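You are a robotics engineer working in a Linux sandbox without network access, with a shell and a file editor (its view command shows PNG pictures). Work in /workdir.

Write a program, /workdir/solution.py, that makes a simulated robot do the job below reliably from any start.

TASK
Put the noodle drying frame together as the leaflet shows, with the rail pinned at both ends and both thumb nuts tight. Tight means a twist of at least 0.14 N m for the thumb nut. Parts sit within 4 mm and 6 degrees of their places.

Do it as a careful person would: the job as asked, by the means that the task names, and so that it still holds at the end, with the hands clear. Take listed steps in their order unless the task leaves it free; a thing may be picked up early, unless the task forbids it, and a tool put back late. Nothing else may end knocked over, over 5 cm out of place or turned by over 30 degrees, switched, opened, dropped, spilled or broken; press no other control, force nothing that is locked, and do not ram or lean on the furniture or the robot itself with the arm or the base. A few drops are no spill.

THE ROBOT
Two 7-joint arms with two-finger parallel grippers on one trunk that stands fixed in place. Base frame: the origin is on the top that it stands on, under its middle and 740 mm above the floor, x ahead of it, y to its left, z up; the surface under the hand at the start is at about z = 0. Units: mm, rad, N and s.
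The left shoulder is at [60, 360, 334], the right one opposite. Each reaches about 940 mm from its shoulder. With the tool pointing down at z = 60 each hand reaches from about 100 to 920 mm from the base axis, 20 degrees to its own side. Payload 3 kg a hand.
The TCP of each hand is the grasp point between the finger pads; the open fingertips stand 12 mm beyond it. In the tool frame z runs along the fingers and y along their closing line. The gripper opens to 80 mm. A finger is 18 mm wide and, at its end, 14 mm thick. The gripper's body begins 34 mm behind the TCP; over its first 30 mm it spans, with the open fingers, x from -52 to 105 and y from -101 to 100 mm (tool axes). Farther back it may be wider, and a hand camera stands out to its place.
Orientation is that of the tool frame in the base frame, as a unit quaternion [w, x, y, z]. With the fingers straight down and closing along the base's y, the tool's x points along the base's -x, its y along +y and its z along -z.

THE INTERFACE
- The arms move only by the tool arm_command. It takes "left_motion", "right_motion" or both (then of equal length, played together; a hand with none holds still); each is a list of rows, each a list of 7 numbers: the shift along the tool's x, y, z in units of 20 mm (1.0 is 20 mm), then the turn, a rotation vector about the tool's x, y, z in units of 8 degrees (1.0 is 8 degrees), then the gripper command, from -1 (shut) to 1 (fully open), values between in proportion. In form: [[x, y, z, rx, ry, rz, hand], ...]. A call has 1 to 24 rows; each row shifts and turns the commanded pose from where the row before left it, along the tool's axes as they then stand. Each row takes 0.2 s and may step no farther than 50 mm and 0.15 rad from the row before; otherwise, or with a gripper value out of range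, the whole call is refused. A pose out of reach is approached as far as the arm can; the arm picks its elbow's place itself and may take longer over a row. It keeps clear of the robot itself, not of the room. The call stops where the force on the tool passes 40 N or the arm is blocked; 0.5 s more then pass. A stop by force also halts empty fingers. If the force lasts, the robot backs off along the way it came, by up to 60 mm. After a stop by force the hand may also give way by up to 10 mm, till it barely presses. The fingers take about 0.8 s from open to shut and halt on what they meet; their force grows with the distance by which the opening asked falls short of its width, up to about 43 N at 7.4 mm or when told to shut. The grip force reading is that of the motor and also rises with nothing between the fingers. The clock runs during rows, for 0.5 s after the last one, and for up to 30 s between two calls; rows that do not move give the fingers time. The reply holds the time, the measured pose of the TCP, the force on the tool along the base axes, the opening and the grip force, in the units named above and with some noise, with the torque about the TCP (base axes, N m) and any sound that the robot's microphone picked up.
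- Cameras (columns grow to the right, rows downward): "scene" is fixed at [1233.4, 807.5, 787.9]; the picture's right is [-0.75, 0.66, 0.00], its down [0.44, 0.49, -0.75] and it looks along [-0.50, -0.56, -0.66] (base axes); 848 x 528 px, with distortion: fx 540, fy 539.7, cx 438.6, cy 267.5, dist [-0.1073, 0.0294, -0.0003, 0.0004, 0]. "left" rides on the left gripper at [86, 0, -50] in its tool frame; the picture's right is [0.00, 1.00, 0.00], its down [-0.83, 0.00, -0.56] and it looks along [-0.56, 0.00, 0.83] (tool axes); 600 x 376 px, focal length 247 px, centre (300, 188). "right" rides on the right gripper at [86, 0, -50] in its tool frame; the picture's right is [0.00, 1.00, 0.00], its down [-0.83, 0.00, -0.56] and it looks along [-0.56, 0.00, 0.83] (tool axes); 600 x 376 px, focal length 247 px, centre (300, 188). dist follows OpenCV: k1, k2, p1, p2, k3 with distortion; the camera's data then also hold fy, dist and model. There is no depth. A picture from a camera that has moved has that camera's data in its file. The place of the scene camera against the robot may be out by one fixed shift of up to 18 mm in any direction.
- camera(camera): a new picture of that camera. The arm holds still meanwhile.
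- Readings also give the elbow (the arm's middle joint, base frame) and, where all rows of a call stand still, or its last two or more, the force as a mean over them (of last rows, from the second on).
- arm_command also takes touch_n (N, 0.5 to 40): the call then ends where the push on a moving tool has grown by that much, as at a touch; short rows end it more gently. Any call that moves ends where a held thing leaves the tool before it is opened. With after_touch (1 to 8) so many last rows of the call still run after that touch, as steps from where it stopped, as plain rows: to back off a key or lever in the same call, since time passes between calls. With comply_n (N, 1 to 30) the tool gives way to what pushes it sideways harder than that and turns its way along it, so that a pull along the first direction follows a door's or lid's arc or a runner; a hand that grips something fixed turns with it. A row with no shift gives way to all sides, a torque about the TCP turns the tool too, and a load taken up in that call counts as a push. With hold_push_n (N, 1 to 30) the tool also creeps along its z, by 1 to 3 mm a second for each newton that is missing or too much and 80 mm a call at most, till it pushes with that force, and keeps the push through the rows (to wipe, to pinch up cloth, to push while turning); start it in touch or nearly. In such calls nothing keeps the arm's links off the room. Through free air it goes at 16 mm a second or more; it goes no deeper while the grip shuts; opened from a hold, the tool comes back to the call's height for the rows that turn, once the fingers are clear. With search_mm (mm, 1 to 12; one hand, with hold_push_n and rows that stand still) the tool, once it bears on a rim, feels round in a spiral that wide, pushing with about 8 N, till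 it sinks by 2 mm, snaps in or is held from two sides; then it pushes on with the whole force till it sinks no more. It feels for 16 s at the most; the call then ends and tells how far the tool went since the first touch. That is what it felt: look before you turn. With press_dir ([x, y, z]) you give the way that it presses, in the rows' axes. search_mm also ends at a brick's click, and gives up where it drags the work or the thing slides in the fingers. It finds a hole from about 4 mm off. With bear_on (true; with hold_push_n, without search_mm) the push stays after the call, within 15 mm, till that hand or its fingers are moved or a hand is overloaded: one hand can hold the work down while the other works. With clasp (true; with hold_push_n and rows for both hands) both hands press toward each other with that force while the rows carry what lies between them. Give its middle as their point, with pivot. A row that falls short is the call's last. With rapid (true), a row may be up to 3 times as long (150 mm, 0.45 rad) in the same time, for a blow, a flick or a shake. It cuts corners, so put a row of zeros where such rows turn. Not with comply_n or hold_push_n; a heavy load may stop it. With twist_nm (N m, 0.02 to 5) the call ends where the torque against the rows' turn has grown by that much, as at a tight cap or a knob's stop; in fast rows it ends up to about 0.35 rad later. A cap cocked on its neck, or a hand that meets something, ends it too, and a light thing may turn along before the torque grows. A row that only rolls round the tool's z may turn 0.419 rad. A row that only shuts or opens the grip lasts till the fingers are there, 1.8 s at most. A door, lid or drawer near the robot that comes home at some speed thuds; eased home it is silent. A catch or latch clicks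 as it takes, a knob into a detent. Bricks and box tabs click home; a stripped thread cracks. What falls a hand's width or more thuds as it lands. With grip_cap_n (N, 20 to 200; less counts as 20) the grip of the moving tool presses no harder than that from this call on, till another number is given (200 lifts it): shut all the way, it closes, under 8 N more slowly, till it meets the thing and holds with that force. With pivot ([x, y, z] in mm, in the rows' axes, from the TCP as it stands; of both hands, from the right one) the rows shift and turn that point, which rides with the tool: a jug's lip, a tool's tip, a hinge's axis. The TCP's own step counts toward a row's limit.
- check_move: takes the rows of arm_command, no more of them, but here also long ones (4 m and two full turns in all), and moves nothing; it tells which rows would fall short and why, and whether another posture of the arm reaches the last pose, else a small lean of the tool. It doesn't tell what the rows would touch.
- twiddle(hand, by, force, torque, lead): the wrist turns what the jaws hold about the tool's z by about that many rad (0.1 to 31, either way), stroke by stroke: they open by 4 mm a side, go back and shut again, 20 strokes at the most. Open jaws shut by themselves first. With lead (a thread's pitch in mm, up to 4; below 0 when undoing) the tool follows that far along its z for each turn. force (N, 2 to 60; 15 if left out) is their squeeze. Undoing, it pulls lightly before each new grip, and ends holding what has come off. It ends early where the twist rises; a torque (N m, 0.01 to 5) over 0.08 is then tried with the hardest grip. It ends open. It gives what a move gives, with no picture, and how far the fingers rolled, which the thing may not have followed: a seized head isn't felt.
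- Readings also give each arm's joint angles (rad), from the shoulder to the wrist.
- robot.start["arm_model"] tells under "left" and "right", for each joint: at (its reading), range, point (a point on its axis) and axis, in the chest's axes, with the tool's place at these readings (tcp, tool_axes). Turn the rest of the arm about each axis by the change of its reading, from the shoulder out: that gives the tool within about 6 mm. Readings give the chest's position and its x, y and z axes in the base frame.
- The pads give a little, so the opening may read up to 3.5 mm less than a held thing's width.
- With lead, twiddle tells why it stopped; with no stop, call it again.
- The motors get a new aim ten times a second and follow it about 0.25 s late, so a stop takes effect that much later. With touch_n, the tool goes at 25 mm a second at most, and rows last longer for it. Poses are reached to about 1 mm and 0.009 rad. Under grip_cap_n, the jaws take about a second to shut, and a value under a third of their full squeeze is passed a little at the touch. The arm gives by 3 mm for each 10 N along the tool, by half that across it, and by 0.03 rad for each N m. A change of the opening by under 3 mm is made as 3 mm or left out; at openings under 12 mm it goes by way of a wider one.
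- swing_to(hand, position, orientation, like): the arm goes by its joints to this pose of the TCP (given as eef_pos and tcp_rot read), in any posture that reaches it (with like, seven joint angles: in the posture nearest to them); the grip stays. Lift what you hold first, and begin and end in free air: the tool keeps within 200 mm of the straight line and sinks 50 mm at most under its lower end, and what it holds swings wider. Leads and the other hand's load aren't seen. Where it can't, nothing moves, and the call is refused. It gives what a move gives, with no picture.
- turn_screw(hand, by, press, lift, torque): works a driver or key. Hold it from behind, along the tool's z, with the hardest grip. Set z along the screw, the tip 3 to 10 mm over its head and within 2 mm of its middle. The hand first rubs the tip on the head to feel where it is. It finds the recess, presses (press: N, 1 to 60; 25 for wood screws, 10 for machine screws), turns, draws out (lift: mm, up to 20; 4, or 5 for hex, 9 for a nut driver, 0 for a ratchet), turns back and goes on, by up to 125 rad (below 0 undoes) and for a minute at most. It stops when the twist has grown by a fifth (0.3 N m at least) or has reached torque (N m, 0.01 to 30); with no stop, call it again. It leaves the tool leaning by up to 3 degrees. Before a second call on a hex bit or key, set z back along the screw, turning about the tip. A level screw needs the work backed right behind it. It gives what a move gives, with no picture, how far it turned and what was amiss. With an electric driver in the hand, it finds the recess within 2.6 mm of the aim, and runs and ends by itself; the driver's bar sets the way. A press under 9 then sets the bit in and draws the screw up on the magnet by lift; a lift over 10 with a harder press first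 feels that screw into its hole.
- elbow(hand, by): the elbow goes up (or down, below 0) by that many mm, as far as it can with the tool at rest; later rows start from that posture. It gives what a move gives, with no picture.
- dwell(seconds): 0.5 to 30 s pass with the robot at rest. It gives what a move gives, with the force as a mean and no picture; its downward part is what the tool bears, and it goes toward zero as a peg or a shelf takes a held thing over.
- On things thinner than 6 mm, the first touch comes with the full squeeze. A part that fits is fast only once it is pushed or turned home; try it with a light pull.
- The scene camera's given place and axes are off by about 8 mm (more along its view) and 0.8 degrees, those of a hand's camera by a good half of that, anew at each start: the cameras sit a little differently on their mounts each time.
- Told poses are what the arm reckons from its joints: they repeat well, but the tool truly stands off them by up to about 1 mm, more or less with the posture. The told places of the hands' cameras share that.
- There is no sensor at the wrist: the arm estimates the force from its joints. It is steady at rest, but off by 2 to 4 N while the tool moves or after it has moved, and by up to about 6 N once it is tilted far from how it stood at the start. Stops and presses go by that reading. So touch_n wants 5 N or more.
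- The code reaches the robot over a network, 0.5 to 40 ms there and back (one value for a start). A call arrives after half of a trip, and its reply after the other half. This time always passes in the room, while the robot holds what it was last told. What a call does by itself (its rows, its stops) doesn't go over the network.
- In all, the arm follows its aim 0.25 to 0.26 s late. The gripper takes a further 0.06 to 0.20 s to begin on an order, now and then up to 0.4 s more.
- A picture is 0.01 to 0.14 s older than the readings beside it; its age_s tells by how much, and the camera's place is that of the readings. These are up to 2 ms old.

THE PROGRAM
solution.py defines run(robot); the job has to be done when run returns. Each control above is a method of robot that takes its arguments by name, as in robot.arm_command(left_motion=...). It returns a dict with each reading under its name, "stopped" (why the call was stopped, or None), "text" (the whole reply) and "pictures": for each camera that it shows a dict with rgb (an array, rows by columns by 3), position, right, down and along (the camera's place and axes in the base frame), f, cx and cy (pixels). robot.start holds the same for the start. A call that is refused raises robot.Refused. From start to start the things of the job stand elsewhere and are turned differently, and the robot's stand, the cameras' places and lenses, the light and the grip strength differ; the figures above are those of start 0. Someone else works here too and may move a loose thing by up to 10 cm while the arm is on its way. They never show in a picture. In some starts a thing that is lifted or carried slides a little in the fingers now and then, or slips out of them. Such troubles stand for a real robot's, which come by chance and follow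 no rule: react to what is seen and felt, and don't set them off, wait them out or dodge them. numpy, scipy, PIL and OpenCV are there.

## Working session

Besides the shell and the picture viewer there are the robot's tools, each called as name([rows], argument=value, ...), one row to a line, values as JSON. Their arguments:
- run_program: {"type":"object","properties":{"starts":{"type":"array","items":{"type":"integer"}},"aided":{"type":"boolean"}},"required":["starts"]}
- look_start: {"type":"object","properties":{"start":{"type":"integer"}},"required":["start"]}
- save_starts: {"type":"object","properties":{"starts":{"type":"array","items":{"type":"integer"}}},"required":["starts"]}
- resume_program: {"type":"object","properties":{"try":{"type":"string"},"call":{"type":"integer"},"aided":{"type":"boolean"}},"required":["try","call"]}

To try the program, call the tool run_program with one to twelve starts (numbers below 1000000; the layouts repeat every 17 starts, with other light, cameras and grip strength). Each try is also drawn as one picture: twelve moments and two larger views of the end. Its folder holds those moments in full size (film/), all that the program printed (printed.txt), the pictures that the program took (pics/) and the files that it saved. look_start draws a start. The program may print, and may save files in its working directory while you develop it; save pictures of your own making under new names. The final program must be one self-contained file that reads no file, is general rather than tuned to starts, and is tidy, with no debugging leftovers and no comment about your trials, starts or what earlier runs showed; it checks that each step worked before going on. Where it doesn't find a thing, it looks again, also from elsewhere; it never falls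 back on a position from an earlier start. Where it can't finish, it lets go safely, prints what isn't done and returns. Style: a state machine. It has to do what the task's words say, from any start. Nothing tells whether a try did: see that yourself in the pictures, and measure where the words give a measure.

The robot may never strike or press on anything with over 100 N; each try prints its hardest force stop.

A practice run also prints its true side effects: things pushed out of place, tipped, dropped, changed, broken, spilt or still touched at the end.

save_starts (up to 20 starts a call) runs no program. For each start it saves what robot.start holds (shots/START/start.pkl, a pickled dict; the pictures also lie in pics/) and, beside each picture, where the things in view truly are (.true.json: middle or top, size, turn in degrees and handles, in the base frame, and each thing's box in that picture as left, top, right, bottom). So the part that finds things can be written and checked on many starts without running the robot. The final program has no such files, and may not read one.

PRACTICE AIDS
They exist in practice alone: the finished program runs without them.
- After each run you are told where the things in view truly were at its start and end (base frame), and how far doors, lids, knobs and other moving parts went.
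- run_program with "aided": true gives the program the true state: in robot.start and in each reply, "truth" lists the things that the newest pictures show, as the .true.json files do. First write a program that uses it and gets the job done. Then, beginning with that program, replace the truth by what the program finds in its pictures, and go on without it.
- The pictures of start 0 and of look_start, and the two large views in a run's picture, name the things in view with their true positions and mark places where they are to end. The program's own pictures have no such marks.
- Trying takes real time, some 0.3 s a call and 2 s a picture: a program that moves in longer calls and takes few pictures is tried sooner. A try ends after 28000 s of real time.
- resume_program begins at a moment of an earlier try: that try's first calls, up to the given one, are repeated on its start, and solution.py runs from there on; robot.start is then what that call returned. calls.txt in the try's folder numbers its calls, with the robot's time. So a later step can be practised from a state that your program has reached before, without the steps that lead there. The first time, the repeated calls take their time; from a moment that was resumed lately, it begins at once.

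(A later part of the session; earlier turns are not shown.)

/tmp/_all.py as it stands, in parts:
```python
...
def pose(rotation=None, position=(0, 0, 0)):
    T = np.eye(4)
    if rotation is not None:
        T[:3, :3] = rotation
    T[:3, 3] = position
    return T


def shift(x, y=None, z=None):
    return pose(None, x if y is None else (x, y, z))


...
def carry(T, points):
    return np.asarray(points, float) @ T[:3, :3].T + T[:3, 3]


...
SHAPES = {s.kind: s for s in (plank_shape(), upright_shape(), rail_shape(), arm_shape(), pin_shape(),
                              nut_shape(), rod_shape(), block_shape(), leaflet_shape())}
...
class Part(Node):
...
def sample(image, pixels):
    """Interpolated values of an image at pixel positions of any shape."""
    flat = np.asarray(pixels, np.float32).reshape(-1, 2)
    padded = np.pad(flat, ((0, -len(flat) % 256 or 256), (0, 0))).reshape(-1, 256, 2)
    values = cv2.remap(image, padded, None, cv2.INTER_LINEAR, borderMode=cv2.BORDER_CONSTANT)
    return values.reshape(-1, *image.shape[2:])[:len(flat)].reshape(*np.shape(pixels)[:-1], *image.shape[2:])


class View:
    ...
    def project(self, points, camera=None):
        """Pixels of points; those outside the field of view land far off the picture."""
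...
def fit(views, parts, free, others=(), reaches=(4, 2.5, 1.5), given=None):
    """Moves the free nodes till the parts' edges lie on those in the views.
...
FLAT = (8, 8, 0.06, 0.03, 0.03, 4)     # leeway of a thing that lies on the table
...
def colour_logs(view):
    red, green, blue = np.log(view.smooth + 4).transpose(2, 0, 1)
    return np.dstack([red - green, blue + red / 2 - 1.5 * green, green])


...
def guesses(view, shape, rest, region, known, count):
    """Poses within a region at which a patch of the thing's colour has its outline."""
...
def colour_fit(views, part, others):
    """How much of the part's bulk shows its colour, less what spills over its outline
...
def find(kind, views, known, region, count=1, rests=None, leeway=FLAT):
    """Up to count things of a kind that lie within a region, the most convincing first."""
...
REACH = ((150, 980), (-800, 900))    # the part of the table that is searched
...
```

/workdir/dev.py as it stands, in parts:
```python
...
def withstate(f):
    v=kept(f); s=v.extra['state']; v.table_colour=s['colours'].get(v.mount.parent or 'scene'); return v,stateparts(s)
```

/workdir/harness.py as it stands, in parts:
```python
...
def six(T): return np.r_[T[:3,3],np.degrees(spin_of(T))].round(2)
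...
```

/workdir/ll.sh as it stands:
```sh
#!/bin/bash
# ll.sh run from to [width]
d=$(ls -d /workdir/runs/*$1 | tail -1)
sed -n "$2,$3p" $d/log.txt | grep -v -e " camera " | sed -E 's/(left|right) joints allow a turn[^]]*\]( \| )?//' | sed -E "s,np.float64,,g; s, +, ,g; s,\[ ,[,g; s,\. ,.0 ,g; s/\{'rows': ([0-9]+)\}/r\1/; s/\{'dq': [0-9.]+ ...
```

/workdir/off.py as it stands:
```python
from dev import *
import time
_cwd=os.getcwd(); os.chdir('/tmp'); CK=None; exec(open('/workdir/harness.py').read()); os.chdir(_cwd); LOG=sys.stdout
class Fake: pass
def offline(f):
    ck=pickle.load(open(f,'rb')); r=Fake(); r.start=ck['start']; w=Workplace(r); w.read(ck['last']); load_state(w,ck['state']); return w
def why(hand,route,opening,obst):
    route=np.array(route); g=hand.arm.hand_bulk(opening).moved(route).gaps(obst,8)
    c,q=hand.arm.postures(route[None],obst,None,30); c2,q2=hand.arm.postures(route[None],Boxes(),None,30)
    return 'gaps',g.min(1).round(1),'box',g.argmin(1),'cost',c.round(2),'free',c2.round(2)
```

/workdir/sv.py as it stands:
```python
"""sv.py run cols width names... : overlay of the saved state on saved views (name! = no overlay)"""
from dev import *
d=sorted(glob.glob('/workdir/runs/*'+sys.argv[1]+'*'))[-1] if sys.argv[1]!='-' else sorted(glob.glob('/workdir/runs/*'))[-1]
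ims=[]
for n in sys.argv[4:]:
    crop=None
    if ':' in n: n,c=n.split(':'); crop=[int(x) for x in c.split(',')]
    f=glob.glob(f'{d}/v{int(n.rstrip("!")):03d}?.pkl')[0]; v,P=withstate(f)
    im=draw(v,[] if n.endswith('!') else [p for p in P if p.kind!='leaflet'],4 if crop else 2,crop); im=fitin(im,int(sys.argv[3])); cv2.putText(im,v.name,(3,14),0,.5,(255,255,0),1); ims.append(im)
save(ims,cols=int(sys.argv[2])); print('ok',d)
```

View /workdir/v/a.png

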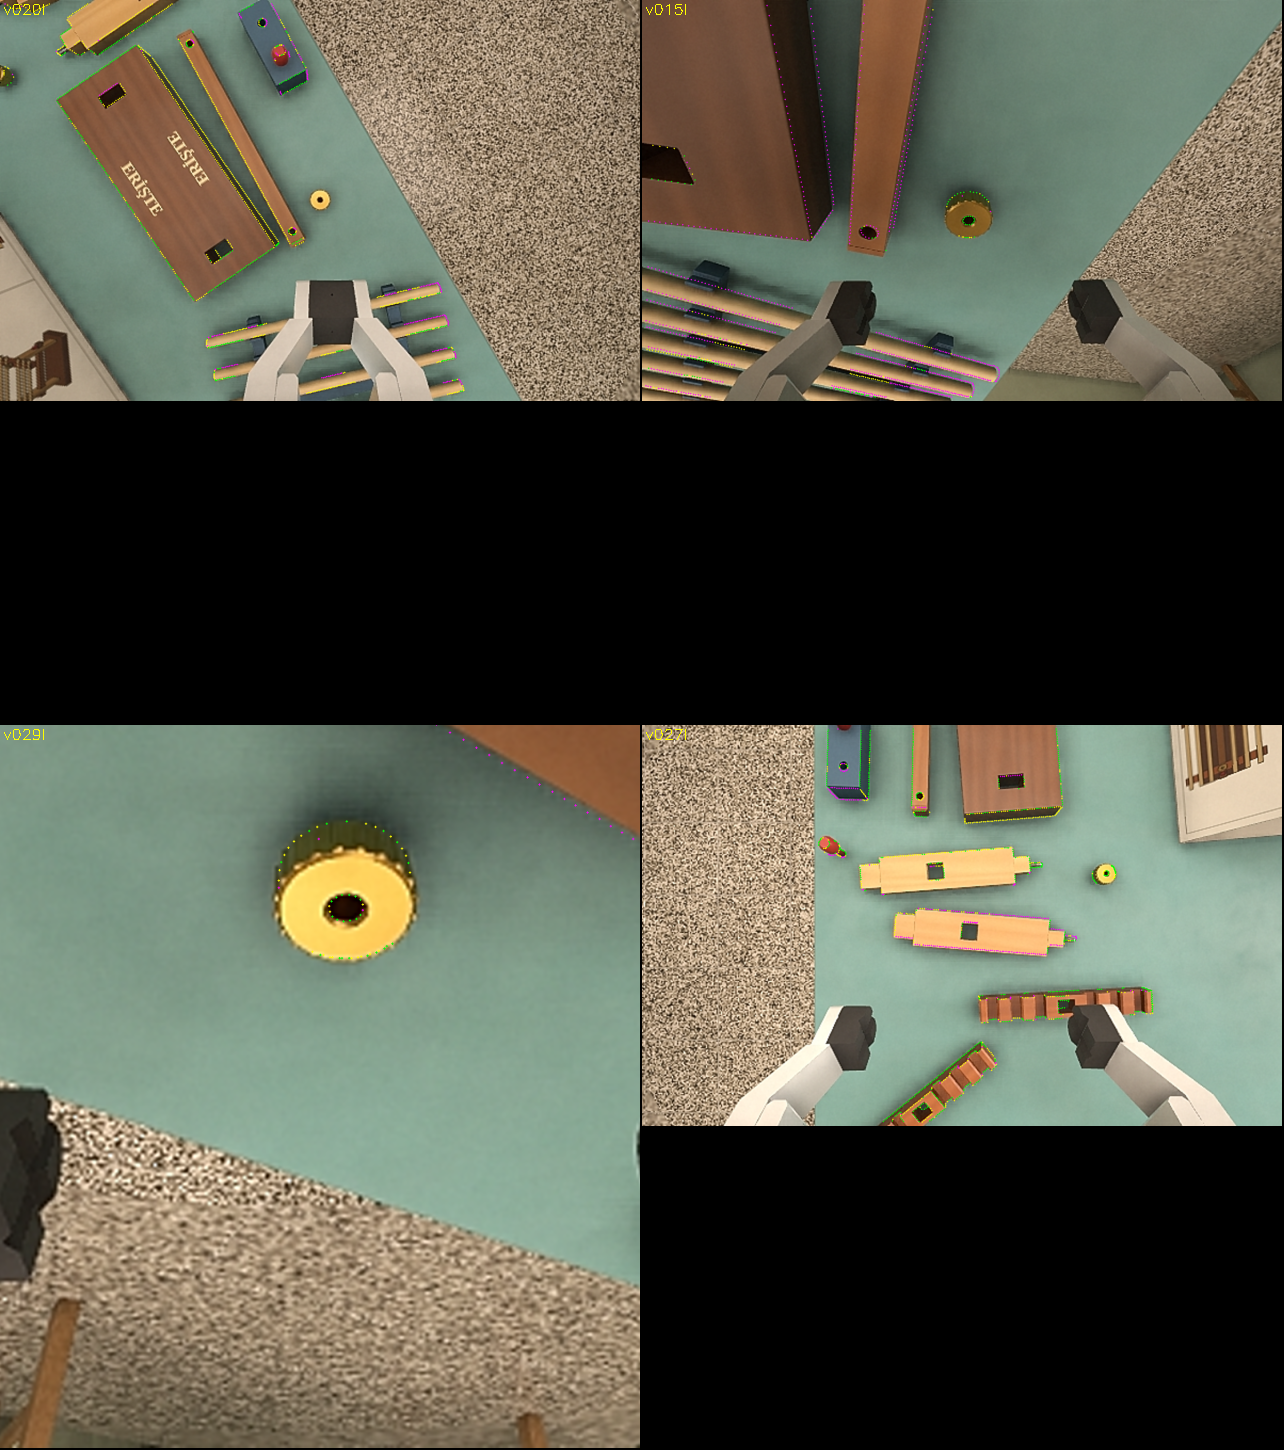

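```bash
cd /workdir && cat > t_.py <<'EOF'
from off import *
m={}
def ws(f):
    v,P=withstate(f); return v,P
v,P=ws('runs/025_start7/v020l.pkl'); s,_=ws('runs/025_start7/v021s.pkl')
print([(p.kind,p.local[:3,3].round()) for p in P if p.kind=='nut'])
P=[p for p in P if not(p.kind=='nut' and p.local[0,3]>600)]
n=Part('nut',shift(790.5,113.4,0))
for views in ([v],[s],[v,s]):
    n.local=shift(790.5,113.4,0); r=fit(views,[n],{n:FLAT},P); print(r.share[n],r.amount[n],colour_fit(views,n,P))
px=v.project(carry(n.local,[(8,0,16),(0,8,16),(-8,0,16),(0,-8,16)])); print(sample(colour_logs(v)-v.table_colour,px),sample(v.smooth,px))
print([(round(a,2),T[:2,3]) for a,T in guesses(v,SHAPES['nut'],pose(),REACH,P,3)])
print([(round(a,2),T[:2,3]) for a,T in guesses(s,SHAPES['nut'],pose(),REACH,P,3)])
print([(p.score,six(p.local)) for p in find('nut',[v,s],P,REACH,2)])
EOF
python3 t_.py
```

```text
[('nut', array([510., 460.,   0.])), ('nut', array([694., 528.,  12.]))]
1.0 5.898746983224947 (np.float64(0.8778259181475733), np.float64(1.0))
1.0 16.306702002708214 (np.float64(0.9786662835627794), np.float64(1.0))
1.0 22.20444728794784 (np.float64(0.9256210153500433), np.float64(1.0))
[[ 0.37 -0.36  0.41]
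 [ 0.35 -0.35  0.42]
 [ 0.4  -0.39  0.36]
 [ 0.43 -0.43  0.32]] [[252.91 211.23 107.64]
 [252.27 213.   110.8 ]
 [248.97 200.66  96.87]
 [245.52 191.71  87.87]]
[(np.float32(0.67), array([790., 112.]))]
[(np.float32(0.82), array([790., 116.])), (np.float32(0.44), array([680., 550.])), (np.float32(0.36), array([722., 472.]))]
[(0.9749943531623108, array([ 693.56,  528.45,   12.4 , -110.43,   29.54,  110.43])), (0.962179538469355, array([789.86, 113.27,  -0.  ,   0.  ,  -0.  ,   0.  ]))]
```

```bash
cd /workdir && ./ll.sh 025_start8 545 740 215 | grep -v -e "= v" -e "grip nut" | cut -c1-215 | head -110
```

```text
PLAN nut right 0.21 [438.0 -116.0 0.] [0.0 0.0 16.0 180.0 -0.0 0.] False cpu 69.4
STATE pick
#300 t=386.3 swing l [509.2 573.2 386.3] F[-0.3 -0.4 1.4] gap 79.6  
#301 t=387.4 swing l [329.1 719.8 380.5] F[0.4 0.2 0.8] gap 79.6  
#302 t=389.1 arm_c r [330.5 -719.9 379.6] F[-0.6 -0.1 0.2] gap 79.9 r2 
#303 t=390.5 swing r [526.8 -476.2 211.4] F[1.3 -0.7 -0.7] gap 79.9  
#304 t=392.7 swing r [438.4 -116.6 71.0] F[0.5 0.7 0.4] gap 79.9  
#307 t=395.4 arm_c r [440.6 -115.8 62.0] F[0.3 -1.2 0.3] gap 38.8 r4 
#308 t=397.1 arm_c r [440.9 -116.0 16.5] F[-1.0 -1.2 1.1] gap 38.8 r6 
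#309 t=398.4 arm_c r [440.9 -116.0 16.5] F[-1.0 -1.2 1.1] gap 24.5 r2 
#310 t=399.7 arm_c r [440.3 -116.1 71.3] F[-0.9 1.0 -2.3] gap 24.5 r4 
STATE join
#312 t=402.1 swing r [508.1 -23.6 196.0] F[-2.5 -1.2 -1.8] gap 24.5  
#313 t=404.7 swing r [669.6 65.3 323.8] F[0.2 -1.4 -0.5] gap 24.5  
#314 t=405.8 swing r [638.6 108.5 262.2] F[0.8 -0.5 -1.5] gap 24.5  
 aim {plank: 0.72 upright: 0.5 rail: 0.96 arm: 1.0 pin: 0.0 nut: 0.93} inhand [-0.36 -0.49 14.93 -126.93 127.18 -0.49] seat [643.98 105.03 220.18 1.47 0.31 98.51] host [-116.08 -0.04 28.14 1.06 -0.8 0.07]
#316 t=407.4 arm_c r [645.3 104.5 253.6] F[0.3 -0.2 -1.8] gap 24.5 r3 
#317 t=409.1 arm_c r [645.2 105.0 250.9] F[0.2 0.9 8.1] gap 24.5 {touch_n: 16 rows: 6} 
entered nut False [0.7 -0.4 15.8] [-0.1 1.1 9.9]
#318 t=410.2 arm_c r [645.1 104.6 262.6] F[0.0 -1.3 -1.4] gap 24.5 r3 
 aim {plank: 0.85 upright: 0.61 rail: 0.95 arm: 1.0 pin: 0.0 nut: 0.91} inhand [-0.51 -0.55 14.96 -126.95 127.2 -0.47] seat [644.18 103.06 220.65 1.93 -0.24 98.37] host [-116.1 -0.1 28.32 0.96 -1.43 0.02]
#320 t=411.6 arm_c r [645.6 102.1 254.0] F[2.2 -1.0 1.3] gap 24.5 r3 
#321 t=413.3 arm_c r [646.0 102.8 250.9] F[1.4 -0.5 8.1] gap 24.5 {touch_n: 16 rows: 6} 
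entered nut False [0.8 -0.9 15.3] [-0.8 0.5 6.8]
#322 t=414.4 arm_c r [645.6 101.5 263.0] F[1.0 0.4 0.2] gap 24.5 r3 
 aim {plank: 0.95 upright: 0.85 rail: 0.93 arm: 0.97 pin: 0.0 nut: 0.93} inhand [-0.42 -0.54 14.95 -126.95 127.2 -0.48] seat [648.43 103.8 219.58 2.78 0.81 98.5 ] host [-116.1 -0.09 27.98 2.15 -1.38 -0.0 ]
#324 t=415.8 arm_c r [650.6 102.7 253.3] F[-0.2 -2.3 0.2] gap 24.5 r3 
#325 t=417.5 arm_c r [650.3 102.9 245.8] F[1.8 -1.8 1.7] gap 24.5 {touch_n: 16 rows: 6} 
entered nut False [0.0 -0.5 11.3] [2.0 0.5 1.5]
#326 t=418.4 arm_c r [650.9 103.1 245.5] F[1.6 -2.0 8.2] gap 24.5 {touch_n: 10 rows: 2} 
home [0.2 -1.1 11.0 ] [1.8 0.3 8.0 ]
#327 t=419.6 arm_c r [650.1 102.6 261.8] F[0.7 -1.4 -1.7] gap 24.5 r3 
 aim {plank: 0.97 upright: 0.87 rail: 0.94 arm: 1.0 pin: 0.0 nut: 0.85} inhand [-0.55 -0.51 15.0 -126.96 127.21 -0.46] seat [644.3 103.24 219.7 1.84 -0.32 98.86] host [-116.12 0.0 27.97 0.86 -1.4 0.37]
#329 t=420.9 arm_c r [645.4 102.2 253.8] F[-0.4 -1.4 -0.6] gap 24.5 r3 
#330 t=422.6 arm_c r [645.6 102.9 250.9] F[-0.7 -1.7 7.6] gap 24.5 {touch_n: 16 rows: 6} 
entered nut False [0.8 -0.4 16.2] [-0.3 -0.3 8.2]
#331 t=423.8 arm_c r [645.4 101.6 256.4] F[1.1 2.4 0.2] gap 24.5 r3 
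TROUBLE the nut does not go in
STATE recover
STATE inspect
#332 t=425.4 swing r [659.3 104.2 360.8] F[-1.5 0.3 -1.4] gap 24.5  
#334 t=428.3 swing r [612.3 244.9 408.9] F[-0.2 -2.1 -0.5] gap 24.5  
#335 t=429.4 swing r [518.0 298.2 349.0] F[-0.6 -0.4 -0.9] gap 24.5  
 inspect upright [0.07 0.01 0.43 0.2 -0.24 0.22] 0.82 53 [0.73 0.68]
 inspect upright [-0.01 0.04 0.1 -0.12 0.19 -0.0 ] 0.88 50 [0.66 0.71]
 inspect rail [1.09 0.35 -0.12 0.04 -0.47 -179.71] 0.9 143 [0.98 0.76]
 inspect pin [-0.02 -0.04 -0.01 0.06 -0.0 0.0 ] 0.93 5 [0.97 0.69]
 inspect pin [-0.01 0.02 -0.02 -0.01 -0.02 0.0 ] 0.92 7 [0.64 0.69]
 inspect arm [0.44 0.14 0.47 -0.19 0.03 0.4 ] 0.69 164 [0.96 0.95]
 inspect arm [-0.22 -0.36 0.2 0.04 -0.63 0.04] 0.98 282 [0.93 0.96]
 plank [622.32 220.84 0.63 -0.01 0.0 98.47] 0.9934837929595763
STATE choose
STATE join
#339 t=433.3 swing r [611.7 201.2 292.1] F[0.1 -0.1 -0.4] gap 24.5  
#340 t=435.8 swing r [644.2 195.8 298.7] F[-1.7 -0.8 -1.4] gap 24.5  
#341 t=437.0 swing r [641.0 104.4 263.7] F[-0.4 -0.9 -0.7] gap 24.5  
 aim {plank: 1.0 upright: 0.94 rail: 0.84 arm: 0.97 pin: 0.0 nut: 0.91} inhand [-0.21 -0.57 14.81 -89.61 155.56 -0.39] seat [642.2 107.79 220.79 -0.02 0.09 98.17] host [-115.85 0.03 28.38 0.06 0.05 -0.5 ]
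#343 t=438.4 arm_c r [642.5 107.7 253.8] F[0.1 -0.1 0.3] gap 24.5 r3 
#344 t=440.1 arm_c r [642.2 107.8 246.1] F[-0.5 1.9 0.5] gap 24.5 {touch_n: 16 rows: 6} 
entered nut False [0.5 -0.1 10.5] [-0.6 2.0 0.2]
#345 t=441.1 arm_c r [642.0 107.8 242.8] F[-1.5 1.2 4.1] gap 24.5 {touch_n: 10 rows: 2} 
home [0.5 0.1 7.2] [-1.6 1.3 3.8]
#346 t=482.4 twidd r [641.1 107.5 241.5] F[1.9 -0.7 1.7] gap 38.8 {by: 12.57 lead: 1.0 torque: 0.22} 
 fingers rolled: 12.566 | strokes: 5
 screwed 12.566 5.08 {plank: 0.99 upright: 0.89 rail: 0.97 arm: 0.0 pin: 0.0 nut: 0.54} [(thumb nut [640.0 108.0 232.0] {yaw: 70.0 tilt: 0 foot_top_z: [224.0 240.0]}) (thumb nut [439.0 640.0 8.0] {yaw: -112.0 tilt: 
#348 t=487.9 arm_c r [640.8 107.8 241.3] F[-0.4 0.8 1.4] gap 38.8 r24 
#349 t=493.2 arm_c r [641.0 107.6 240.8] F[0.2 0.5 1.7] gap 38.8 r24 
#350 t=498.6 arm_c r [629.9 111.2 238.5] F[3.0 -0.9 1.1] gap 38.8 r24 
#351 t=503.9 arm_c r [614.4 120.4 234.2] F[4.8 -4.5 1.1] gap 39.4 r24 
#352 t=508.0 arm_c r [600.8 128.8 233.8] F[7.1 -3.7 5.7] gap 39.8 r18 
#353 t=511.3 twidd r [602.4 128.5 233.2] F[0.3 1.9 0.3] gap 0.0 {by: 12.57 lead: 1.0 torque: 0.22} STOP the jaws are shut and hold nothin
 fingers rolled: 0.0 | strokes: 0
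 near right [1.499 1.536 -1.777 1.278 1.583 1.759 2.068] [-120.0 -114.0 -35.0 -34.0 50.0 60.0 60.0 60.0 60.0 60.]
FRAME MOVED [623.23 220.78 0.0 0.0 0.0 98.61] [605.84 218.12 0.04 -0.0 0.01 91.57]
 screwed 0.0 5.83 {plank: 1.0 upright: 0.97 rail: 0.97 arm: 0.0 pin: 0.0 nut: 0.51} [(thumb nut [609.0 103.0 232.0] {yaw: 88.0 tilt: 0 foot_top_z: [224.0 240.0]}) (thumb nut [439.0 640.0 8.0] {yaw: -112.0 tilt: 0 fo
#355 t=516.9 arm_c r [583.4 140.2 228.7] F[1.9 0.5 -0.6] gap 0.0 r24 
#356 t=522.2 arm_c r [561.5 155.8 221.9] F[-1.1 -0.8 -0.2] gap 0.0 r24 
#357 t=526.2 arm_c r [544.2 167.4 216.9] F[0.7 1.0 0.5] gap 0.0 r17 
#358 t=528.2 twidd r [544.3 167.4 216.9] F[0.7 1.0 0.4] gap 0.0 {by: 12.57 lead: 1.0 torque: 0.22} STOP the jaws are shut and hold nothin
 fingers rolled: 0.0 | strokes: 0
 near right [1.655 1.578 -1.777 1.384 1.606 1.747 2.068] [-127.0 -149.0 -84.0 -83.0 -4.0 60.0 60.0 60.0 60.0 60.]
 screwed 0.0 5.03 {plank: 1.0 upright: 0.98 rail: 0.89 arm: 0.0 pin: 0.0 nut: 0.93} [(thumb nut [609.0 103.0 232.0] {yaw: 88.0 tilt: 0 foot_top_z: [224.0 240.0]}) (thumb nut [439.0 640.0 8.0] {yaw: -112.0 tilt: 0 fo
#360 t=533.7 arm_c r [525.1 179.4 212.5] F[0.9 0.3 1.8] gap 0.0 r24 
#361 t=539.0 arm_c r [507.3 192.9 207.2] F[0.9 0.7 1.4] gap 0.0 r24 
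#362 t=543.5 arm_c r [507.3 192.9 207.1] F[1.0 0.8 1.4] gap 0.0 r20 
#363 t=545.6 twidd r [507.3 192.9 207.1] F[1.0 0.7 1.4] gap 0.0 {by: 12.57 lead: 1.0 torque: 0.22} STOP the jaws are shut and hold nothin
 fingers rolled: 0.0 | strokes: 0
 near right [1.737 1.576 -1.752 1.412 1.592 1.728 2.072] [-125.0 -167.0 -109.0 -108.0 -36.0 58.0 60.0 60.0 60.0 60.]
 screwed 0.0 5.03 {plank: 0.89 upright: 1.0 rail: 0.97 arm: 0.0 pin: 0.0 nut: 0.0} [(thumb nut [609.0 103.0 232.0] {yaw: 88.0 tilt: 0 foot_top_z: [224.0 240.0]}) (thumb nut [439.0 640.0 8.0] {yaw: -112.0 tilt: 0 foo
#365 t=551.0 arm_c r [499.2 194.8 205.9] F[0.7 0.8 1.8] gap 0.0 r24 
#366 t=556.4 arm_c r [499.2 194.8 205.9] F[0.7 0.9 1.7] gap 0.0 r24 
#367 t=561.1 arm_c r [499.2 194.8 205.9] F[0.7 0.8 1.7] gap 0.0 r21 
#368 t=563.1 twidd r [499.2 194.8 205.9] F[0.7 0.8 1.7] gap 0.0 {by: 12.57 lead: 1.0 torque: 0.22} STOP the jaws are shut and hold nothin
 fingers rolled: 0.0 | strokes: 0
 near right [1.763 1.569 -1.74 1.431 1.58 1.717 2.075] [-124.0 -173.0 -116.0 -116.0 -45.0 49.0 60.0 60.0 60.0 60.]
 screwed 0.0 5.03 {plank: 0.83 upright: 0.98 rail: 0.96 arm: 0.0 pin: 0.0 nut: 0.0} [(thumb nut [609.0 103.0 232.0] {yaw: 88.0 tilt: 0 foot_top_z: [224.0 240.0]}) (thumb nut [439.0 640.0 8.0] {yaw: -112.0 tilt: 0 fo
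#370 t=564.4 arm_c r [498.6 194.7 205.9] F[1.5 0.9 2.6] gap 0.0 r24 
 right hand out of reach approached as far as the arm can: row 2 (row 2: joint 7 at its end (1 is at the shoulder); short by 3.0 mm and 0.035 rad)
#371 t=565.1 arm_c r [498.0 195.4 205.5] F[1.0 1.3 2.7] gap 0.0 r24 
 right hand out of reach approached as far as the arm can: row 1 (row 1: joint 7 at its end (1 is at the shoulder); short by 3.0 mm and 0.035 rad)
#372 t=569.8 arm_c r [498.0 195.4 205.6] F[1.0 1.3 2.6] gap 0.0 r21 
#373 t=571.9 twidd r [498.0 195.4 205.6] F[1.0 1.3 2.6] gap 0.0 {by: 12.57 lead: 1.0 torque: 0.22} STOP the jaws are shut and hold nothin
 fingers rolled: 0.0 | strokes: 0
 near right [1.772 1.531 -1.7 1.435 1.534 1.682 2.077] [-123.0 -175.0 -116.0 -116.0 -47.0 47.0 60.0 60.0 60.0 60.]
 screwed 0.0 5.03 {plank: 0.91 upright: 0.98 rail: 0.97 arm: 0.0 pin: 0.0 nut: 0.0} [(thumb nut [609.0 103.0 232.0] {yaw: 88.0 tilt: 0 foot_top_z: [224.0 240.0]}) (thumb nut [439.0 640.0 8.0] {yaw: -112.0 tilt: 0 fo
#375 t=574.3 arm_c r [491.8 198.2 203.2] F[2.9 0.8 0.5] gap 0.0 r24 
 right hand out of reach approached as far as the arm can: row 9 (row 9: joint 7 at its end (1 is at the shoulder); short by 3.0 mm and 0.035 rad)
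#376 t=575.1 arm_c r [490.0 198.8 203.3] F[2.8 -0.1 -0.7] gap 0.0 r24 
 right hand out of reach approached as far as the arm can: row 1 (row 1: joint 7 at its end (1 is at the shoulder); short by 3.0 mm and 0.035 rad)
#377 t=579.8 arm_c r [490.1 198.6 203.3] F[2.8 -0.2 -0.7] gap 0.0 r21 
```

```bash
cd /workdir && ./ll.sh 025_start2 575 672 200 | grep -v -e "= v" -e "grip nut" -e "fingers rolled" | sed -E 's/\[\(thumb nut.*//; s/\{by.*0.22\}//' | cut -c1-170 | head -50; grep -n "= v" runs/025_start8/log.txt | awk -F: '$1>560 && $1<600' | tr '\n' ' '
```

```text
#318 t=586.5 arm_c l [618.5 748.6 61.5] F[-0.5 -0.3 -1.6] gap 38.9 r4 
#319 t=588.2 arm_c l [618.8 749.1 16.6] F[0.6 -0.1 -1.7] gap 38.9 r6 
#320 t=589.6 arm_c l [618.8 749.1 16.6] F[0.7 -0.1 -1.7] gap 22.8 r2 
#321 t=590.9 arm_c l [619.1 748.2 71.6] F[0.1 0.3 -1.4] gap 22.8 r4 
STATE join
#323 t=593.4 swing l [660.3 271.9 359.6] F[0.2 0.3 -1.4] gap 22.8  
#324 t=594.4 swing l [661.0 272.2 263.5] F[-0.2 0.1 -1.1] gap 22.8  
 aim {plank: 1.0 upright: 0.0 rail: 0.96 arm: 0.96 pin: 0.0 nut: 0.9} inhand [0.5 0.02 15.49 68.54 166.31 -0.03] seat [659.56 270.07 219.97 0.13 -0.38 82.45] host [116.0 
#326 t=595.7 arm_c l [659.7 270.3 253.8] F[0.8 -0.5 -1.8] gap 22.8 r3 
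#327 t=597.3 arm_c l [659.9 270.3 245.1] F[0.3 -0.6 -0.5] gap 22.8 {touch_n: 16 rows: 5} 
entered nut False [0.1 0.1 9.6] [-0.5 -0.1 1.3]
#328 t=598.2 arm_c l [660.7 270.5 242.6] F[-0.3 -0.7 2.9] gap 22.8 {touch_n: 10 rows: 2} 
home [0.3 -0.7 7.1] [-1.1 -0.2 4.7]
#329 t=639.1 twidd l [659.3 269.8 239.9] F[-0.3 -0.1 -1.5] gap 36.0  
 screwed 12.566 5.0 {plank: 0.99 upright: 1.0 rail: 0.9 arm: 0.93 pin: 0.92 nut: 0.0} 
#331 t=644.7 arm_c l [660.1 270.4 240.1] F[0.1 -0.1 -1.0] gap 36.0 r24 
#332 t=650.0 arm_c l [659.8 270.2 240.2] F[-0.6 -1.1 -0.4] gap 36.0 r24 
#333 t=655.4 arm_c l [660.0 270.5 239.9] F[-0.9 -0.2 -0.6] gap 36.0 r24 
#334 t=660.7 arm_c l [659.7 269.9 240.2] F[-1.3 -0.1 -0.4] gap 36.0 r24 
#335 t=664.9 arm_c l [660.4 270.1 240.5] F[-0.3 1.3 -2.0] gap 36.0 r17 
#336 t=706.6 twidd l [659.0 269.6 238.5] F[-0.1 0.0 -0.2] gap 36.0  
 screwed 12.566 3.0 {plank: 0.98 upright: 0.98 rail: 0.9 arm: 0.92 pin: 0.93 nut: 0.0} 
#338 t=712.2 arm_c l [658.6 269.6 237.9] F[0.3 -0.8 0.2] gap 36.0 r24 
#339 t=717.5 arm_c l [658.8 269.6 238.2] F[-0.4 -0.2 -1.1] gap 36.0 r24 
#340 t=722.9 arm_c l [658.5 269.7 238.6] F[-0.1 0.7 -0.5] gap 36.0 r24 
#341 t=728.2 arm_c l [657.7 289.8 232.2] F[2.0 -5.5 16.6] gap 36.1 r24 
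#342 t=732.4 arm_c l [656.2 309.3 229.9] F[-1.8 -6.4 23.8] gap 36.6 r18 
#343 t=735.6 twidd l [654.9 309.5 229.9] F[-0.5 0.3 -0.8] gap 0.0  STOP the jaws are shut and hold nothin
 screwed 0.0 3.02 {plank: 1.0 upright: 0.0 rail: 0.89 arm: 0.86 pin: 0.0 nut: 0.0} 
#345 t=741.1 arm_c l [643.7 296.8 231.3] F[-0.9 -0.3 -0.8] gap 0.0 r24 
#346 t=745.5 arm_c l [641.8 294.0 232.5] F[0.0 0.3 -0.6] gap 0.0 r19 
#347 t=747.5 twidd l [641.8 294.0 232.5] F[0.0 0.3 -0.6] gap 0.0  STOP the jaws are shut and hold nothin
 screwed 0.0 2.96 {plank: 0.99 upright: 0.0 rail: 0.96 arm: 0.93 pin: 0.0 nut: 0.0} 
#349 t=753.0 arm_c l [641.0 293.4 232.6] F[0.2 0.1 -0.6] gap 0.0 r24 
#350 t=757.0 arm_c l [641.0 293.4 232.6] F[0.3 0.1 -0.7] gap 0.0 r17 
#351 t=759.0 twidd l [641.0 293.4 232.6] F[0.3 0.1 -0.6] gap 0.0  STOP the jaws are shut and hold nothin
 screwed 0.0 2.89 {plank: 0.96 upright: 0.0 rail: 0.93 arm: 0.93 pin: 0.0 nut: 0.0} 
#353 t=764.5 arm_c l [640.1 293.0 232.7] F[0.6 0.2 -0.4] gap 0.0 r24 
#354 t=768.5 arm_c l [640.1 293.0 232.7] F[0.5 0.2 -0.5] gap 0.0 r17 
#355 t=770.5 twidd l [640.1 293.0 232.7] F[0.5 0.2 -0.5] gap 0.0  STOP the jaws are shut and hold nothin
 screwed 0.0 2.75 {plank: 0.98 upright: 0.0 rail: 0.91 arm: 0.94 pin: 0.0 nut: 0.0} 
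#357 t=776.0 arm_c l [639.4 292.1 232.8] F[0.2 0.1 -0.1] gap 0.0 r24 
#358 t=780.0 arm_c l [639.4 292.1 232.8] F[0.2 0.2 -0.2] gap 0.0 r17 
#359 t=782.0 twidd l [639.4 292.1 232.8] F[0.2 0.1 -0.2] gap 0.0  STOP the jaws are shut and hold nothin
 screwed 0.0 2.76 {plank: 0.98 upright: 0.0 rail: 0.89 arm: 0.94 pin: 0.0 nut: 0.0} 
#361 t=787.5 arm_c l [639.2 291.0 232.9] F[0.4 0.6 -0.5] gap 0.0 r24 
#362 t=791.5 arm_c l [639.2 291.0 232.9] F[0.4 0.5 -0.5] gap 0.0 r17 
#363 t=793.5 twidd l [639.2 291.0 232.9] F[0.4 0.5 -0.5] gap 0.0  STOP the jaws are shut and hold nothin
 screwed 0.0 2.37 {plank: 0.99 upright: 0.0 rail: 0.96 arm: 0.93 pin: 0.0 nut: 0.0} 
#365 t=799.0 arm_c l [636.9 289.0 233.0] F[0.3 0.6 -0.4] gap 0.0 r24 
562:   = v118r 568:   = v119r 576:   = v120r 584:   = v121r 594:   = v122r 
```

```bash
cd /workdir && python3 sv.py 025_start8 2 700 119 121 && ./ll.sh 025_start2 735 912 250 | grep -e PLAN -e seated -e TROUBLE -e "inspect rod" -e home -e aim -e "= v" -e LOST| cut -c1-230
```

```text
ok /workdir/runs/025_start8
 = v140r
 = v141s
 = v142r
 = v143r
 aim {plank: 1.0 upright: 0.0 rail: 0.67 arm: 0.83 rod: 0.99 pin: 0.0 nut: 0.0} inhand [2.57 -0.32 8.69 -0.09 -164.74 -0.09] seat [675.77 150.34 216.45 -0.01 0.01 82.08] host [644.09 154.7 0.44 -0.01 0.01 82.08]
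home [0.2 -0.4 1.2] [1.5 0.6 3.7]
 = v144r
 = v145s
seated rod [-0.68 -0.55 3.14 0.0 0.69 0.04] {plank: (0.8) upright: (0.94) rail: (0.85) arm: (0.87) rod: (0.97) pin: (0.88) nut: (0.0)} 0.96 [643.72 155.61 -0.54 -0.01 0.02 82.16]
TROUBLE the rod does not sit in its place
 = v146r
 = v147l
 = v148s
 inspect rod [1.71 -0.3 1.38 0.0 0.04 0.05] 0.93 268 [0.94 1.0 ]
 inspect rod [0.25 -0.24 1.63 0.0 0.03 -0.22] 0.94 248 [0.92 1.0 ]
PLAN rod right 0.2 [692.47 -269.73 16.05] [-0.0 -0.0 7.0 -180.0 0.0 -0.] False cpu 104.6
 = v149r
 = v150s
 = v151r
 = v152r
 aim {plank: 1.0 upright: 0.0 rail: 0.86 arm: 0.81 rod: 1.0 pin: 0.0 nut: 0.0} inhand [0.0 -0.46 6.26 0.07 -179.79 0.11] seat [612.39 159.24 216.67 -0.01 0.0 82.39] host [644.12 154.96 0.67 -0.01 0.0 82.39]
home [0.5 -0.1 2.4] [-0.9 -0.1 3.8]
 = v153r
 = v154s
seated rod [0.24 0.01 3.85 -0.0 0.99 0.04] {plank: (1.0) upright: (0.91) rail: (0.83) arm: (0.84) rod: (0.94) pin: (0.96) nut: (0.96)} 0.94 [643.95 155.72 -0.16 -0.02 0.03 82.24]
TROUBLE the rod does not sit in its place
 = v155r
 = v156r
 = v157s
 inspect rod [2.14 -0.05 0.96 0.0 0.09 0.12] 0.82 231 [0.96 1.0 ]
 inspect rod [1.01 0.04 1.19 0.0 -0.0 -0.15] 0.88 252 [0.89 1.0 ]
 inspect rod [1.91 0.65 1.45 0.0 0.02 -0.04] 0.93 287 [0.93 1.0 ]
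PLAN rod right 0.16 [709.66 -99.76 16.04] [0.0 -0.0 7.0 0.0 -179.99 -0.0 ] False cpu 114.3
 = v158r
 = v159s
 = v160r
 = v161r
LOST FRAME 0.05972725626115799 1.6959596000159987
TROUBLE the frame is not where it was
 = v162r
 = v163r
 = v164s
 inspect rod [2.54 0.01 0.83 0.0 0.05 0.18] 0.83 219 [0.96 0.99]
 inspect rod [0.93 0.04 1.24 -0.0 0.06 -0.08] 0.83 172 [0.92 0.98]
 inspect rod [1.54 1.14 0.97 0.0 -0.08 -0.07] 0.93 160 [0.93 0.92]
TROUBLE the rod cannot be brought to its place as it is held
```

View /workdir/v/a.png

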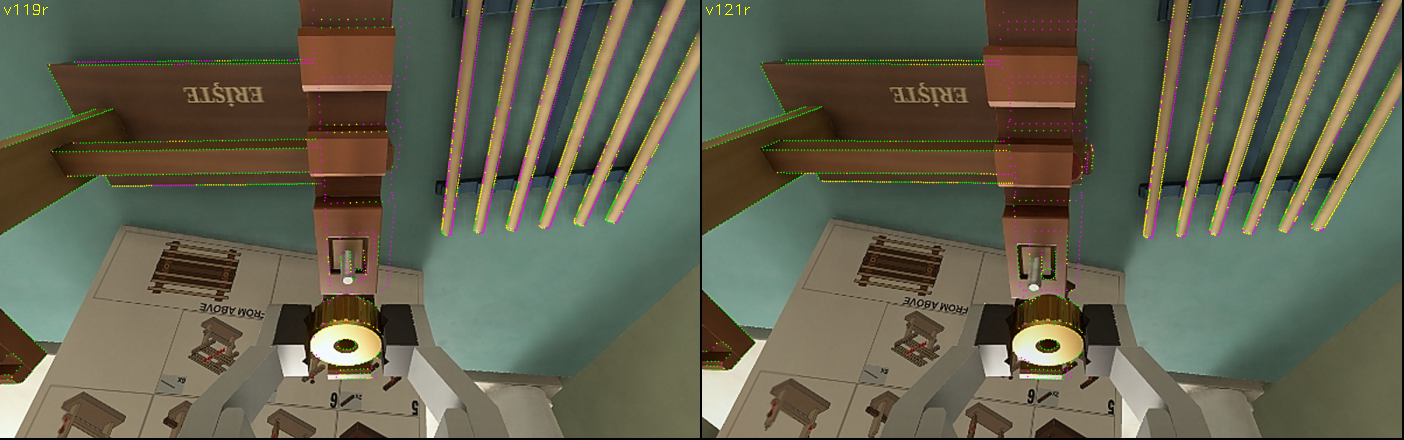

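```bash
cd /workdir && ./ll.sh 025_start2 858 884 200 | cut -c1-170; ./ll.sh 025_start3 705 762 200 | grep -v "= v" | cut -c1-200|head -36;  python3 sv.py 025_start2 2 700 161 160
```

```text
CHECKPOINT 12 call 457 cpu 108.6
PLAN rod right 0.16 [709.66 -99.76 16.04] [0.0 -0.0 7.0 0.0 -179.99 -0.0 ] False cpu 114.3
STATE pick
#458 t=968.9 arm_c r [578.8 233.0 368.7] F[0.6 1.0 -2.4] gap 80.0 r2 
#459 t=970.7 swing r [889.1 -364.3 281.5] F[1.3 0.8 -2.4] gap 80.0  
#460 t=971.9 swing r [708.9 -98.4 77.4] F[0.0 -0.4 -2.1] gap 80.0  
 = v158r
 = v159s
#463 t=973.7 arm_c r [710.0 -100.4 68.6] F[-1.2 0.4 -1.7] gap 24.4 r4 
#464 t=975.6 arm_c r [710.1 -100.6 24.0] F[-0.4 0.8 -2.8] gap 24.4 r7 
#465 t=976.8 arm_c r [710.2 -100.6 23.9] F[-0.3 0.8 -2.7] gap 10.7 r2 
#466 t=978.3 arm_c r [709.9 -100.7 78.3] F[-0.9 0.0 -2.8] gap 10.7 r5 
STATE join
 = v160r
 grip rod 1.0 92
#468 t=979.6 swing r [750.0 -153.8 200.1] F[-0.7 0.2 -3.4] gap 10.7  
#469 t=982.2 swing r [758.3 -120.3 414.8] F[-0.2 0.6 -3.3] gap 10.7  
#470 t=983.5 swing r [580.9 164.7 256.9] F[-1.7 1.7 -2.0] gap 10.7  
 = v161r
 grip rod 0.92 85
LOST FRAME 0.05972725626115799 1.6959596000159987
TROUBLE the frame is not where it was
STATE recover
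 inspect rod [4.5 0.41 1.7 0.0 0.01 -0.03] 0.96 284 [0.99 1.0 ]
 plank [563.16 114.48 0.3 -0.0 -0.02 85.19] 0.9965856315659228
STATE choose
CHECKPOINT 09 call 379 cpu 94.4
PLAN rod right 0.14 [680.49 -149.66 16.06] [0.0 -0.0 7.0 0.0 -179.99 -0.0 ] False cpu 103.4
STATE pick
#380 t=872.2 arm_c r [537.7 224.3 365.9] F[-0.8 0.3 -2.1] gap 79.4 r2 
#381 t=874.2 swing r [680.4 -150.3 366.6] F[-1.4 2.8 0.0] gap 79.4  
#382 t=875.7 swing r [680.4 -149.2 78.6] F[0.1 1.5 0.9] gap 79.4  
#385 t=877.7 arm_c r [681.5 -147.4 68.7] F[-1.0 1.6 0.8] gap 23.5 r4 
#386 t=879.6 arm_c r [682.1 -147.0 23.9] F[-0.9 0.9 -0.6] gap 23.5 r7 
#387 t=881.0 arm_c r [682.1 -147.0 23.9] F[-0.8 1.0 -0.5] gap 10.5 r2 
#388 t=882.3 arm_c r [681.7 -147.7 79.0] F[-0.6 2.0 -2.1] gap 10.5 r4 
STATE join
 grip rod 1.0 100
#390 t=883.7 swing r [682.1 -148.2 280.6] F[0.0 2.7 -2.1] gap 10.5  
#391 t=886.8 swing r [625.2 109.2 257.2] F[0.4 1.8 -0.9] gap 10.5  
 grip rod 1.0 101
 aim {plank: 0.99 upright: 0.0 rail: 0.8 arm: 0.0 pin: 0.0 nut: 0.0 rod: 1.0} inhand [-0.13 0.42 6.73 -0.06 179.96 0.28] seat [624.84 109.79 215.99 -0.0 0.0 85.05] host [563.07 115.13 -0.01 -0.0 0.0 8
#393 t=888.5 arm_c r [625.2 109.6 236.0] F[0.0 2.3 0.3] gap 10.5 r5 
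#394 t=890.1 arm_c r [626.5 109.7 234.2] F[0.7 2.9 8.8] gap 10.5 {touch_n: 16 rows: 5} 
entered rod False [0.2 -1.2 11.5] [0.7 0.6 8.5]
#395 t=891.4 arm_c r [624.0 109.6 250.5] F[0.3 1.5 -2.5] gap 10.5 r4 
 grip rod 1.0 101
 aim {plank: 1.0 upright: 0.0 rail: 0.85 arm: 0.0 pin: 0.0 nut: 0.0 rod: 1.0} inhand [-0.13 0.42 6.72 -0.07 179.95 0.28] seat [625.08 109.85 215.93 -0.0 0.0 85.04] host [563.31 115.2 -0.07 -0.0 0.0 85
#397 t=893.1 arm_c r [625.1 109.8 235.9] F[0.0 0.5 0.9] gap 10.5 r5 
#398 t=894.7 arm_c r [626.4 109.9 234.0] F[0.6 0.5 10.8] gap 10.5 {touch_n: 16 rows: 5} 
entered rod False [0.3 -0.9 11.4] [0.6 0.0 9.9]
#399 t=896.0 arm_c r [624.4 109.8 249.3] F[0.7 0.7 -2.1] gap 10.5 r4 
 grip rod 1.0 101
 aim {plank: 1.0 upright: 0.0 rail: 0.85 arm: 0.0 pin: 0.0 nut: 0.0 rod: 1.0} inhand [-0.13 0.41 6.61 -0.1 179.97 0.28] seat [625.12 110.15 215.99 -0.0 -0.0 85.04] host [563.36 115.51 -0.01 -0.0 -0.0 
#401 t=897.8 arm_c r [626.0 109.6 236.6] F[-0.7 1.8 1.7] gap 10.5 r5 
#402 t=899.5 arm_c r [627.0 109.8 234.3] F[0.7 2.6 10.2] gap 10.5 {touch_n: 16 rows: 6} 
entered rod False [-0.1 -1.5 11.7] [1.4 0.8 8.5]
#403 t=900.8 arm_c r [624.3 110.0 250.1] F[0.0 0.9 -0.3] gap 10.5 r4 
 grip rod 1.0 101
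ok /workdir/runs/025_start2
```

View /workdir/v/a.png

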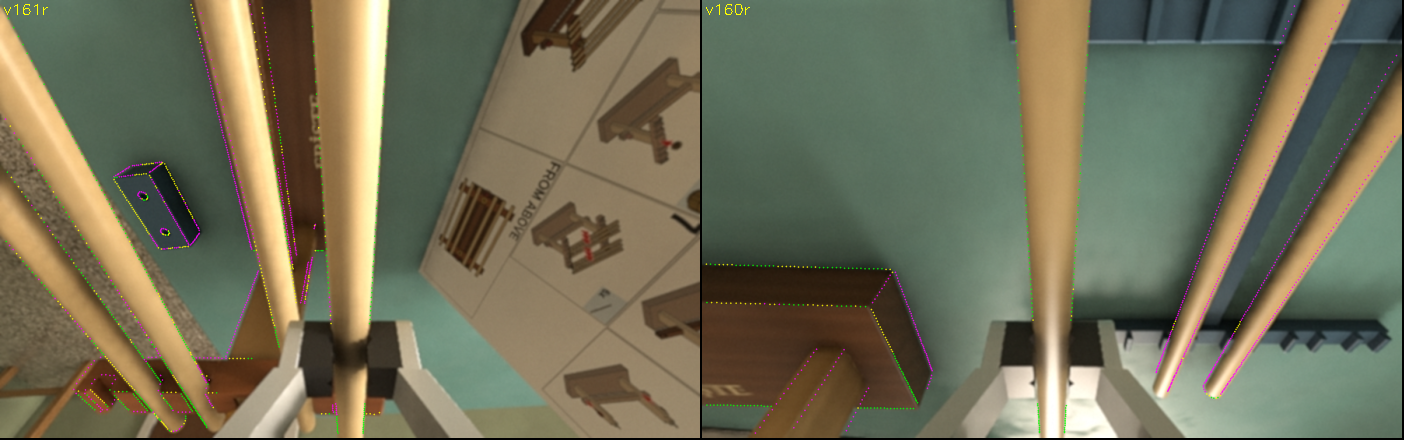

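```bash
cd /workdir && for s in 1 10 0 3; do echo == $s; ./ll.sh 025_start$s 1 1040 330 | grep -e " centre" -e "seated pin" -e "inspect rail" -e "inspect pin" -e "PLAN pin" -e "aim.*pin.*inhand" -e "entered pin"  | head -12| sed -E 's/\{[^}]*\}//' | cut -c1-190; done
```

```text
== 1
PLAN pin left 1.76 [845.88 122.23 29.0 ] [-7.36 -4.25 17.79 -139.31 -37.33 -80.43] [510.0 244.0 29.] cpu 45.4
 centre 23.046816259973486  [-23.05 0.34 98.2 -0.13 0.14 0.11]
 centre -1.470576229813918  [1.47 0.79 97.79 -0.5 -0.09 0.04]
 centre 0.5140565781159604  [-0.51 0.15 97.76 -0.33 -0.11 -0.14]
PLAN pin right 0.7 [510.0 244.0 29.] [0.0 -8.5 17.79 -90.73 -90.73 -52.38] False cpu 67.9
 aim  inhand [-10.79 -0.67 17.31 156.15 0.06 89.47] seat [617.95 -8.11 105.61 -0.01 -0.08 84.06] host [-1.66 0.25 97.94 -0.05 -0.06 -0.07]
entered pin False [0.5 -1.2 30.2] [0.3 0.6 12.4]
 aim  inhand [-10.69 -0.62 17.3 156.12 0.07 89.54] seat [617.86 -8.12 105.59 -0.02 -0.09 84.06] host [-2.14 0.21 97.93 -0.06 -0.06 -0.07]
entered pin False [1.1 -0.6 30.2] [-0.7 1.1 9.0 ]
 aim  inhand [-10.69 -0.55 17.38 156.09 0.08 89.58] seat [617.79 -8.33 105.6 -0.0 -0.06 84.07] host [-2.64 0.21 97.94 -0.04 -0.05 -0.06]
entered pin False [1.2 -0.6 29.9] [-1.8 -0.8 8.5]
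 aim  inhand [-10.33 -0.56 15.64 -152.12 -0.19 -96.09] seat [617.93 -9.39 105.64 0.04 -0.07 84.03] host [-3.61 0.12 97.9 -0.01 -0.08 -0.08]
== 10
 centre 24.714271575454223  [-24.71 0.67 98.16 -0.05 0.01 -0.18]
 centre -1.0261521335336914  [1.03 0.65 97.82 -0.2 -0.1 -0.18]
 centre 0.6198799046839281  [-0.62 0.16 97.84 0.19 -0.16 -0.24]
PLAN pin left 2.85 [873.15 312.16 29.01] [-4.75 8.23 18.48 123.4 -71.24 60.18] False cpu 57.9
 aim  inhand [-9.16 -0.28 18.23 0.3 127.82 0.14] seat [636.26 405.91 105.51 -0.02 0.01 91.99] host [-0.18 0.04 97.99 -0.01 0.03 -0.31]
entered pin False [-0.0 0.0 24.6] [-0.8 1.6 0.0 ]
seated pin [0.62 -0.21 -1.04 0.08 0.87 0.0 ]  0.92 [640.74 271.91 0.32 -0.01 0.01 92.22]
PLAN pin left 2.15 [835.69 207.46 29.01] [-4.75 8.23 18.48 123.4 -71.24 60.19] False cpu 59.8
 aim  inhand [-9.31 -0.29 18.55 161.81 -0.0 78.82] seat [645.4 137.78 105.33 0.0 -0.0 92.0 ] host [-1.6 0.01 97.98 -0.0 -0.03 -0.26]
entered pin False [-0.0 0.0 24.9] [1.5 0.3 0.5]
seated pin [0.96 -0.12 1.6 0.15 1.6 0.0 ]  0.98 [640.57 273.58 -0.06 -0.0 0.0 92.38]
 aim  inhand [-0.31 -0.3 15.36 -127.19 -127.0 0.39] seat [636.55 388.13 197.75 -0.16 -0.06 92.1 ] host [115.97 -0.03 27.95 -0.14 0.06 -0.01]
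== 0
 centre 24.255435005318  [24.25 -0.32 97.69 0.06 -0.14 179.71]
 centre 0.2360049910790165  [0.24 -0.04 97.6 0.15 -0.04 179.69]
PLAN pin left 0.56 [833.18 270.97 29.0 ] [-4.25 7.36 17.79 117.0 -67.55 67.55] False cpu 67.9
 aim  inhand [-11.18 -0.33 16.01 156.17 0.06 89.49] seat [656.85 253.03 105.72 -0.05 0.05 -96.07] host [1.19 -0.23 98.0 0.04 -0.1 179.7 ]
entered pin False [-0.0 0.3 24.6] [0.2 0.1 0.3]
seated pin [0.03 0.18 0.25 -0.33 -0.13 0.0 ]  0.92 [641.94 119.19 0.36 0.01 -0.0 83.99]
 inspect rail [0.36 -0.0 -0.21 -0.04 0.12 179.74] 0.9 172 [0.97 0.82]
 inspect pin [-0.09 0.1 -0.08 -0.18 -0.11 -0.0 ] 0.77 8 [0.93 0.7 ]
 inspect rail [0.32 -0.01 -0.25 -0.03 -0.04 179.7 ] 0.9 177 [0.97 0.82]
 inspect pin [-0.1 0.13 -0.07 -0.19 -0.13 0.0 ] 0.77 8 [0.95 0.7 ]
 inspect rail [0.37 0.1 -0.26 0.01 -0.3 179.69] 0.93 134 [0.98 0.81]
 inspect pin [-0.05 0.1 -0.07 -0.18 -0.06 0.0 ] 0.76 8 [0.95 0.7 ]
== 3
 centre 26.622787487616055  [-26.62 -0.15 97.92 -0.39 -0.01 0.39]
 centre 0.2109425405241383  [-0.21 0.26 97.61 -0.4 -0.06 0.31]
PLAN pin right 1.31 [811.87 71.72 29.0 ] [-4.25 -7.36 17.79 -117.0 -67.55 -67.55] False cpu 52.2
 aim  inhand [-10.36 0.27 17.41 156.21 0.08 89.41] seat [552.67 -20.77 105.74 0.05 0.04 85.46] host [-1.42 -0.21 97.97 0.06 -0.03 0.16]
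entered pin False [0.1 -0.4 24.7] [0.1 -0.9 0.0 ]
seated pin [-0.09 0.14 0.15 0.07 -0.25 0.0 ]  0.96 [563.4 113.66 0.05 0.0 -0.0 85.29]
PLAN pin left 0.46 [807.31 257.28 29.01] [-2.2 8.21 17.79 104.27 -80.01 60.2 ] False cpu 54.1
 aim  inhand [-11.12 -0.46 16.57 0.31 120.45 0.17] seat [574.21 246.35 105.76 -0.13 -0.08 85.37] host [-0.55 0.51 98.01 -0.13 0.04 0.08]
entered pin False [0.0 -0.5 25.3] [-0.3 -0.1 0.3]
seated pin [0.4 0.02 -1.87 0.08 0.53 -0.0 ]  0.93 [563.81 114.19 0.28 -0.01 -0.0 85.24]
 aim  inhand [0.02 -0.41 15.24 -127.16 -127.03 0.26] seat [555.04 -0.82 197.56 0.03 0.15 85.2 ] host [-115.96 -0.05 27.97 0.11 0.08 -0.15]
 aim  inhand [0.36 -0.39 15.03 -127.17 -127.37 0.11] seat [572.77 228.41 197.99 0.09 -0.05 85.71] host [115.92 -0.0 27.94 0.03 -0.09 0.31]
```

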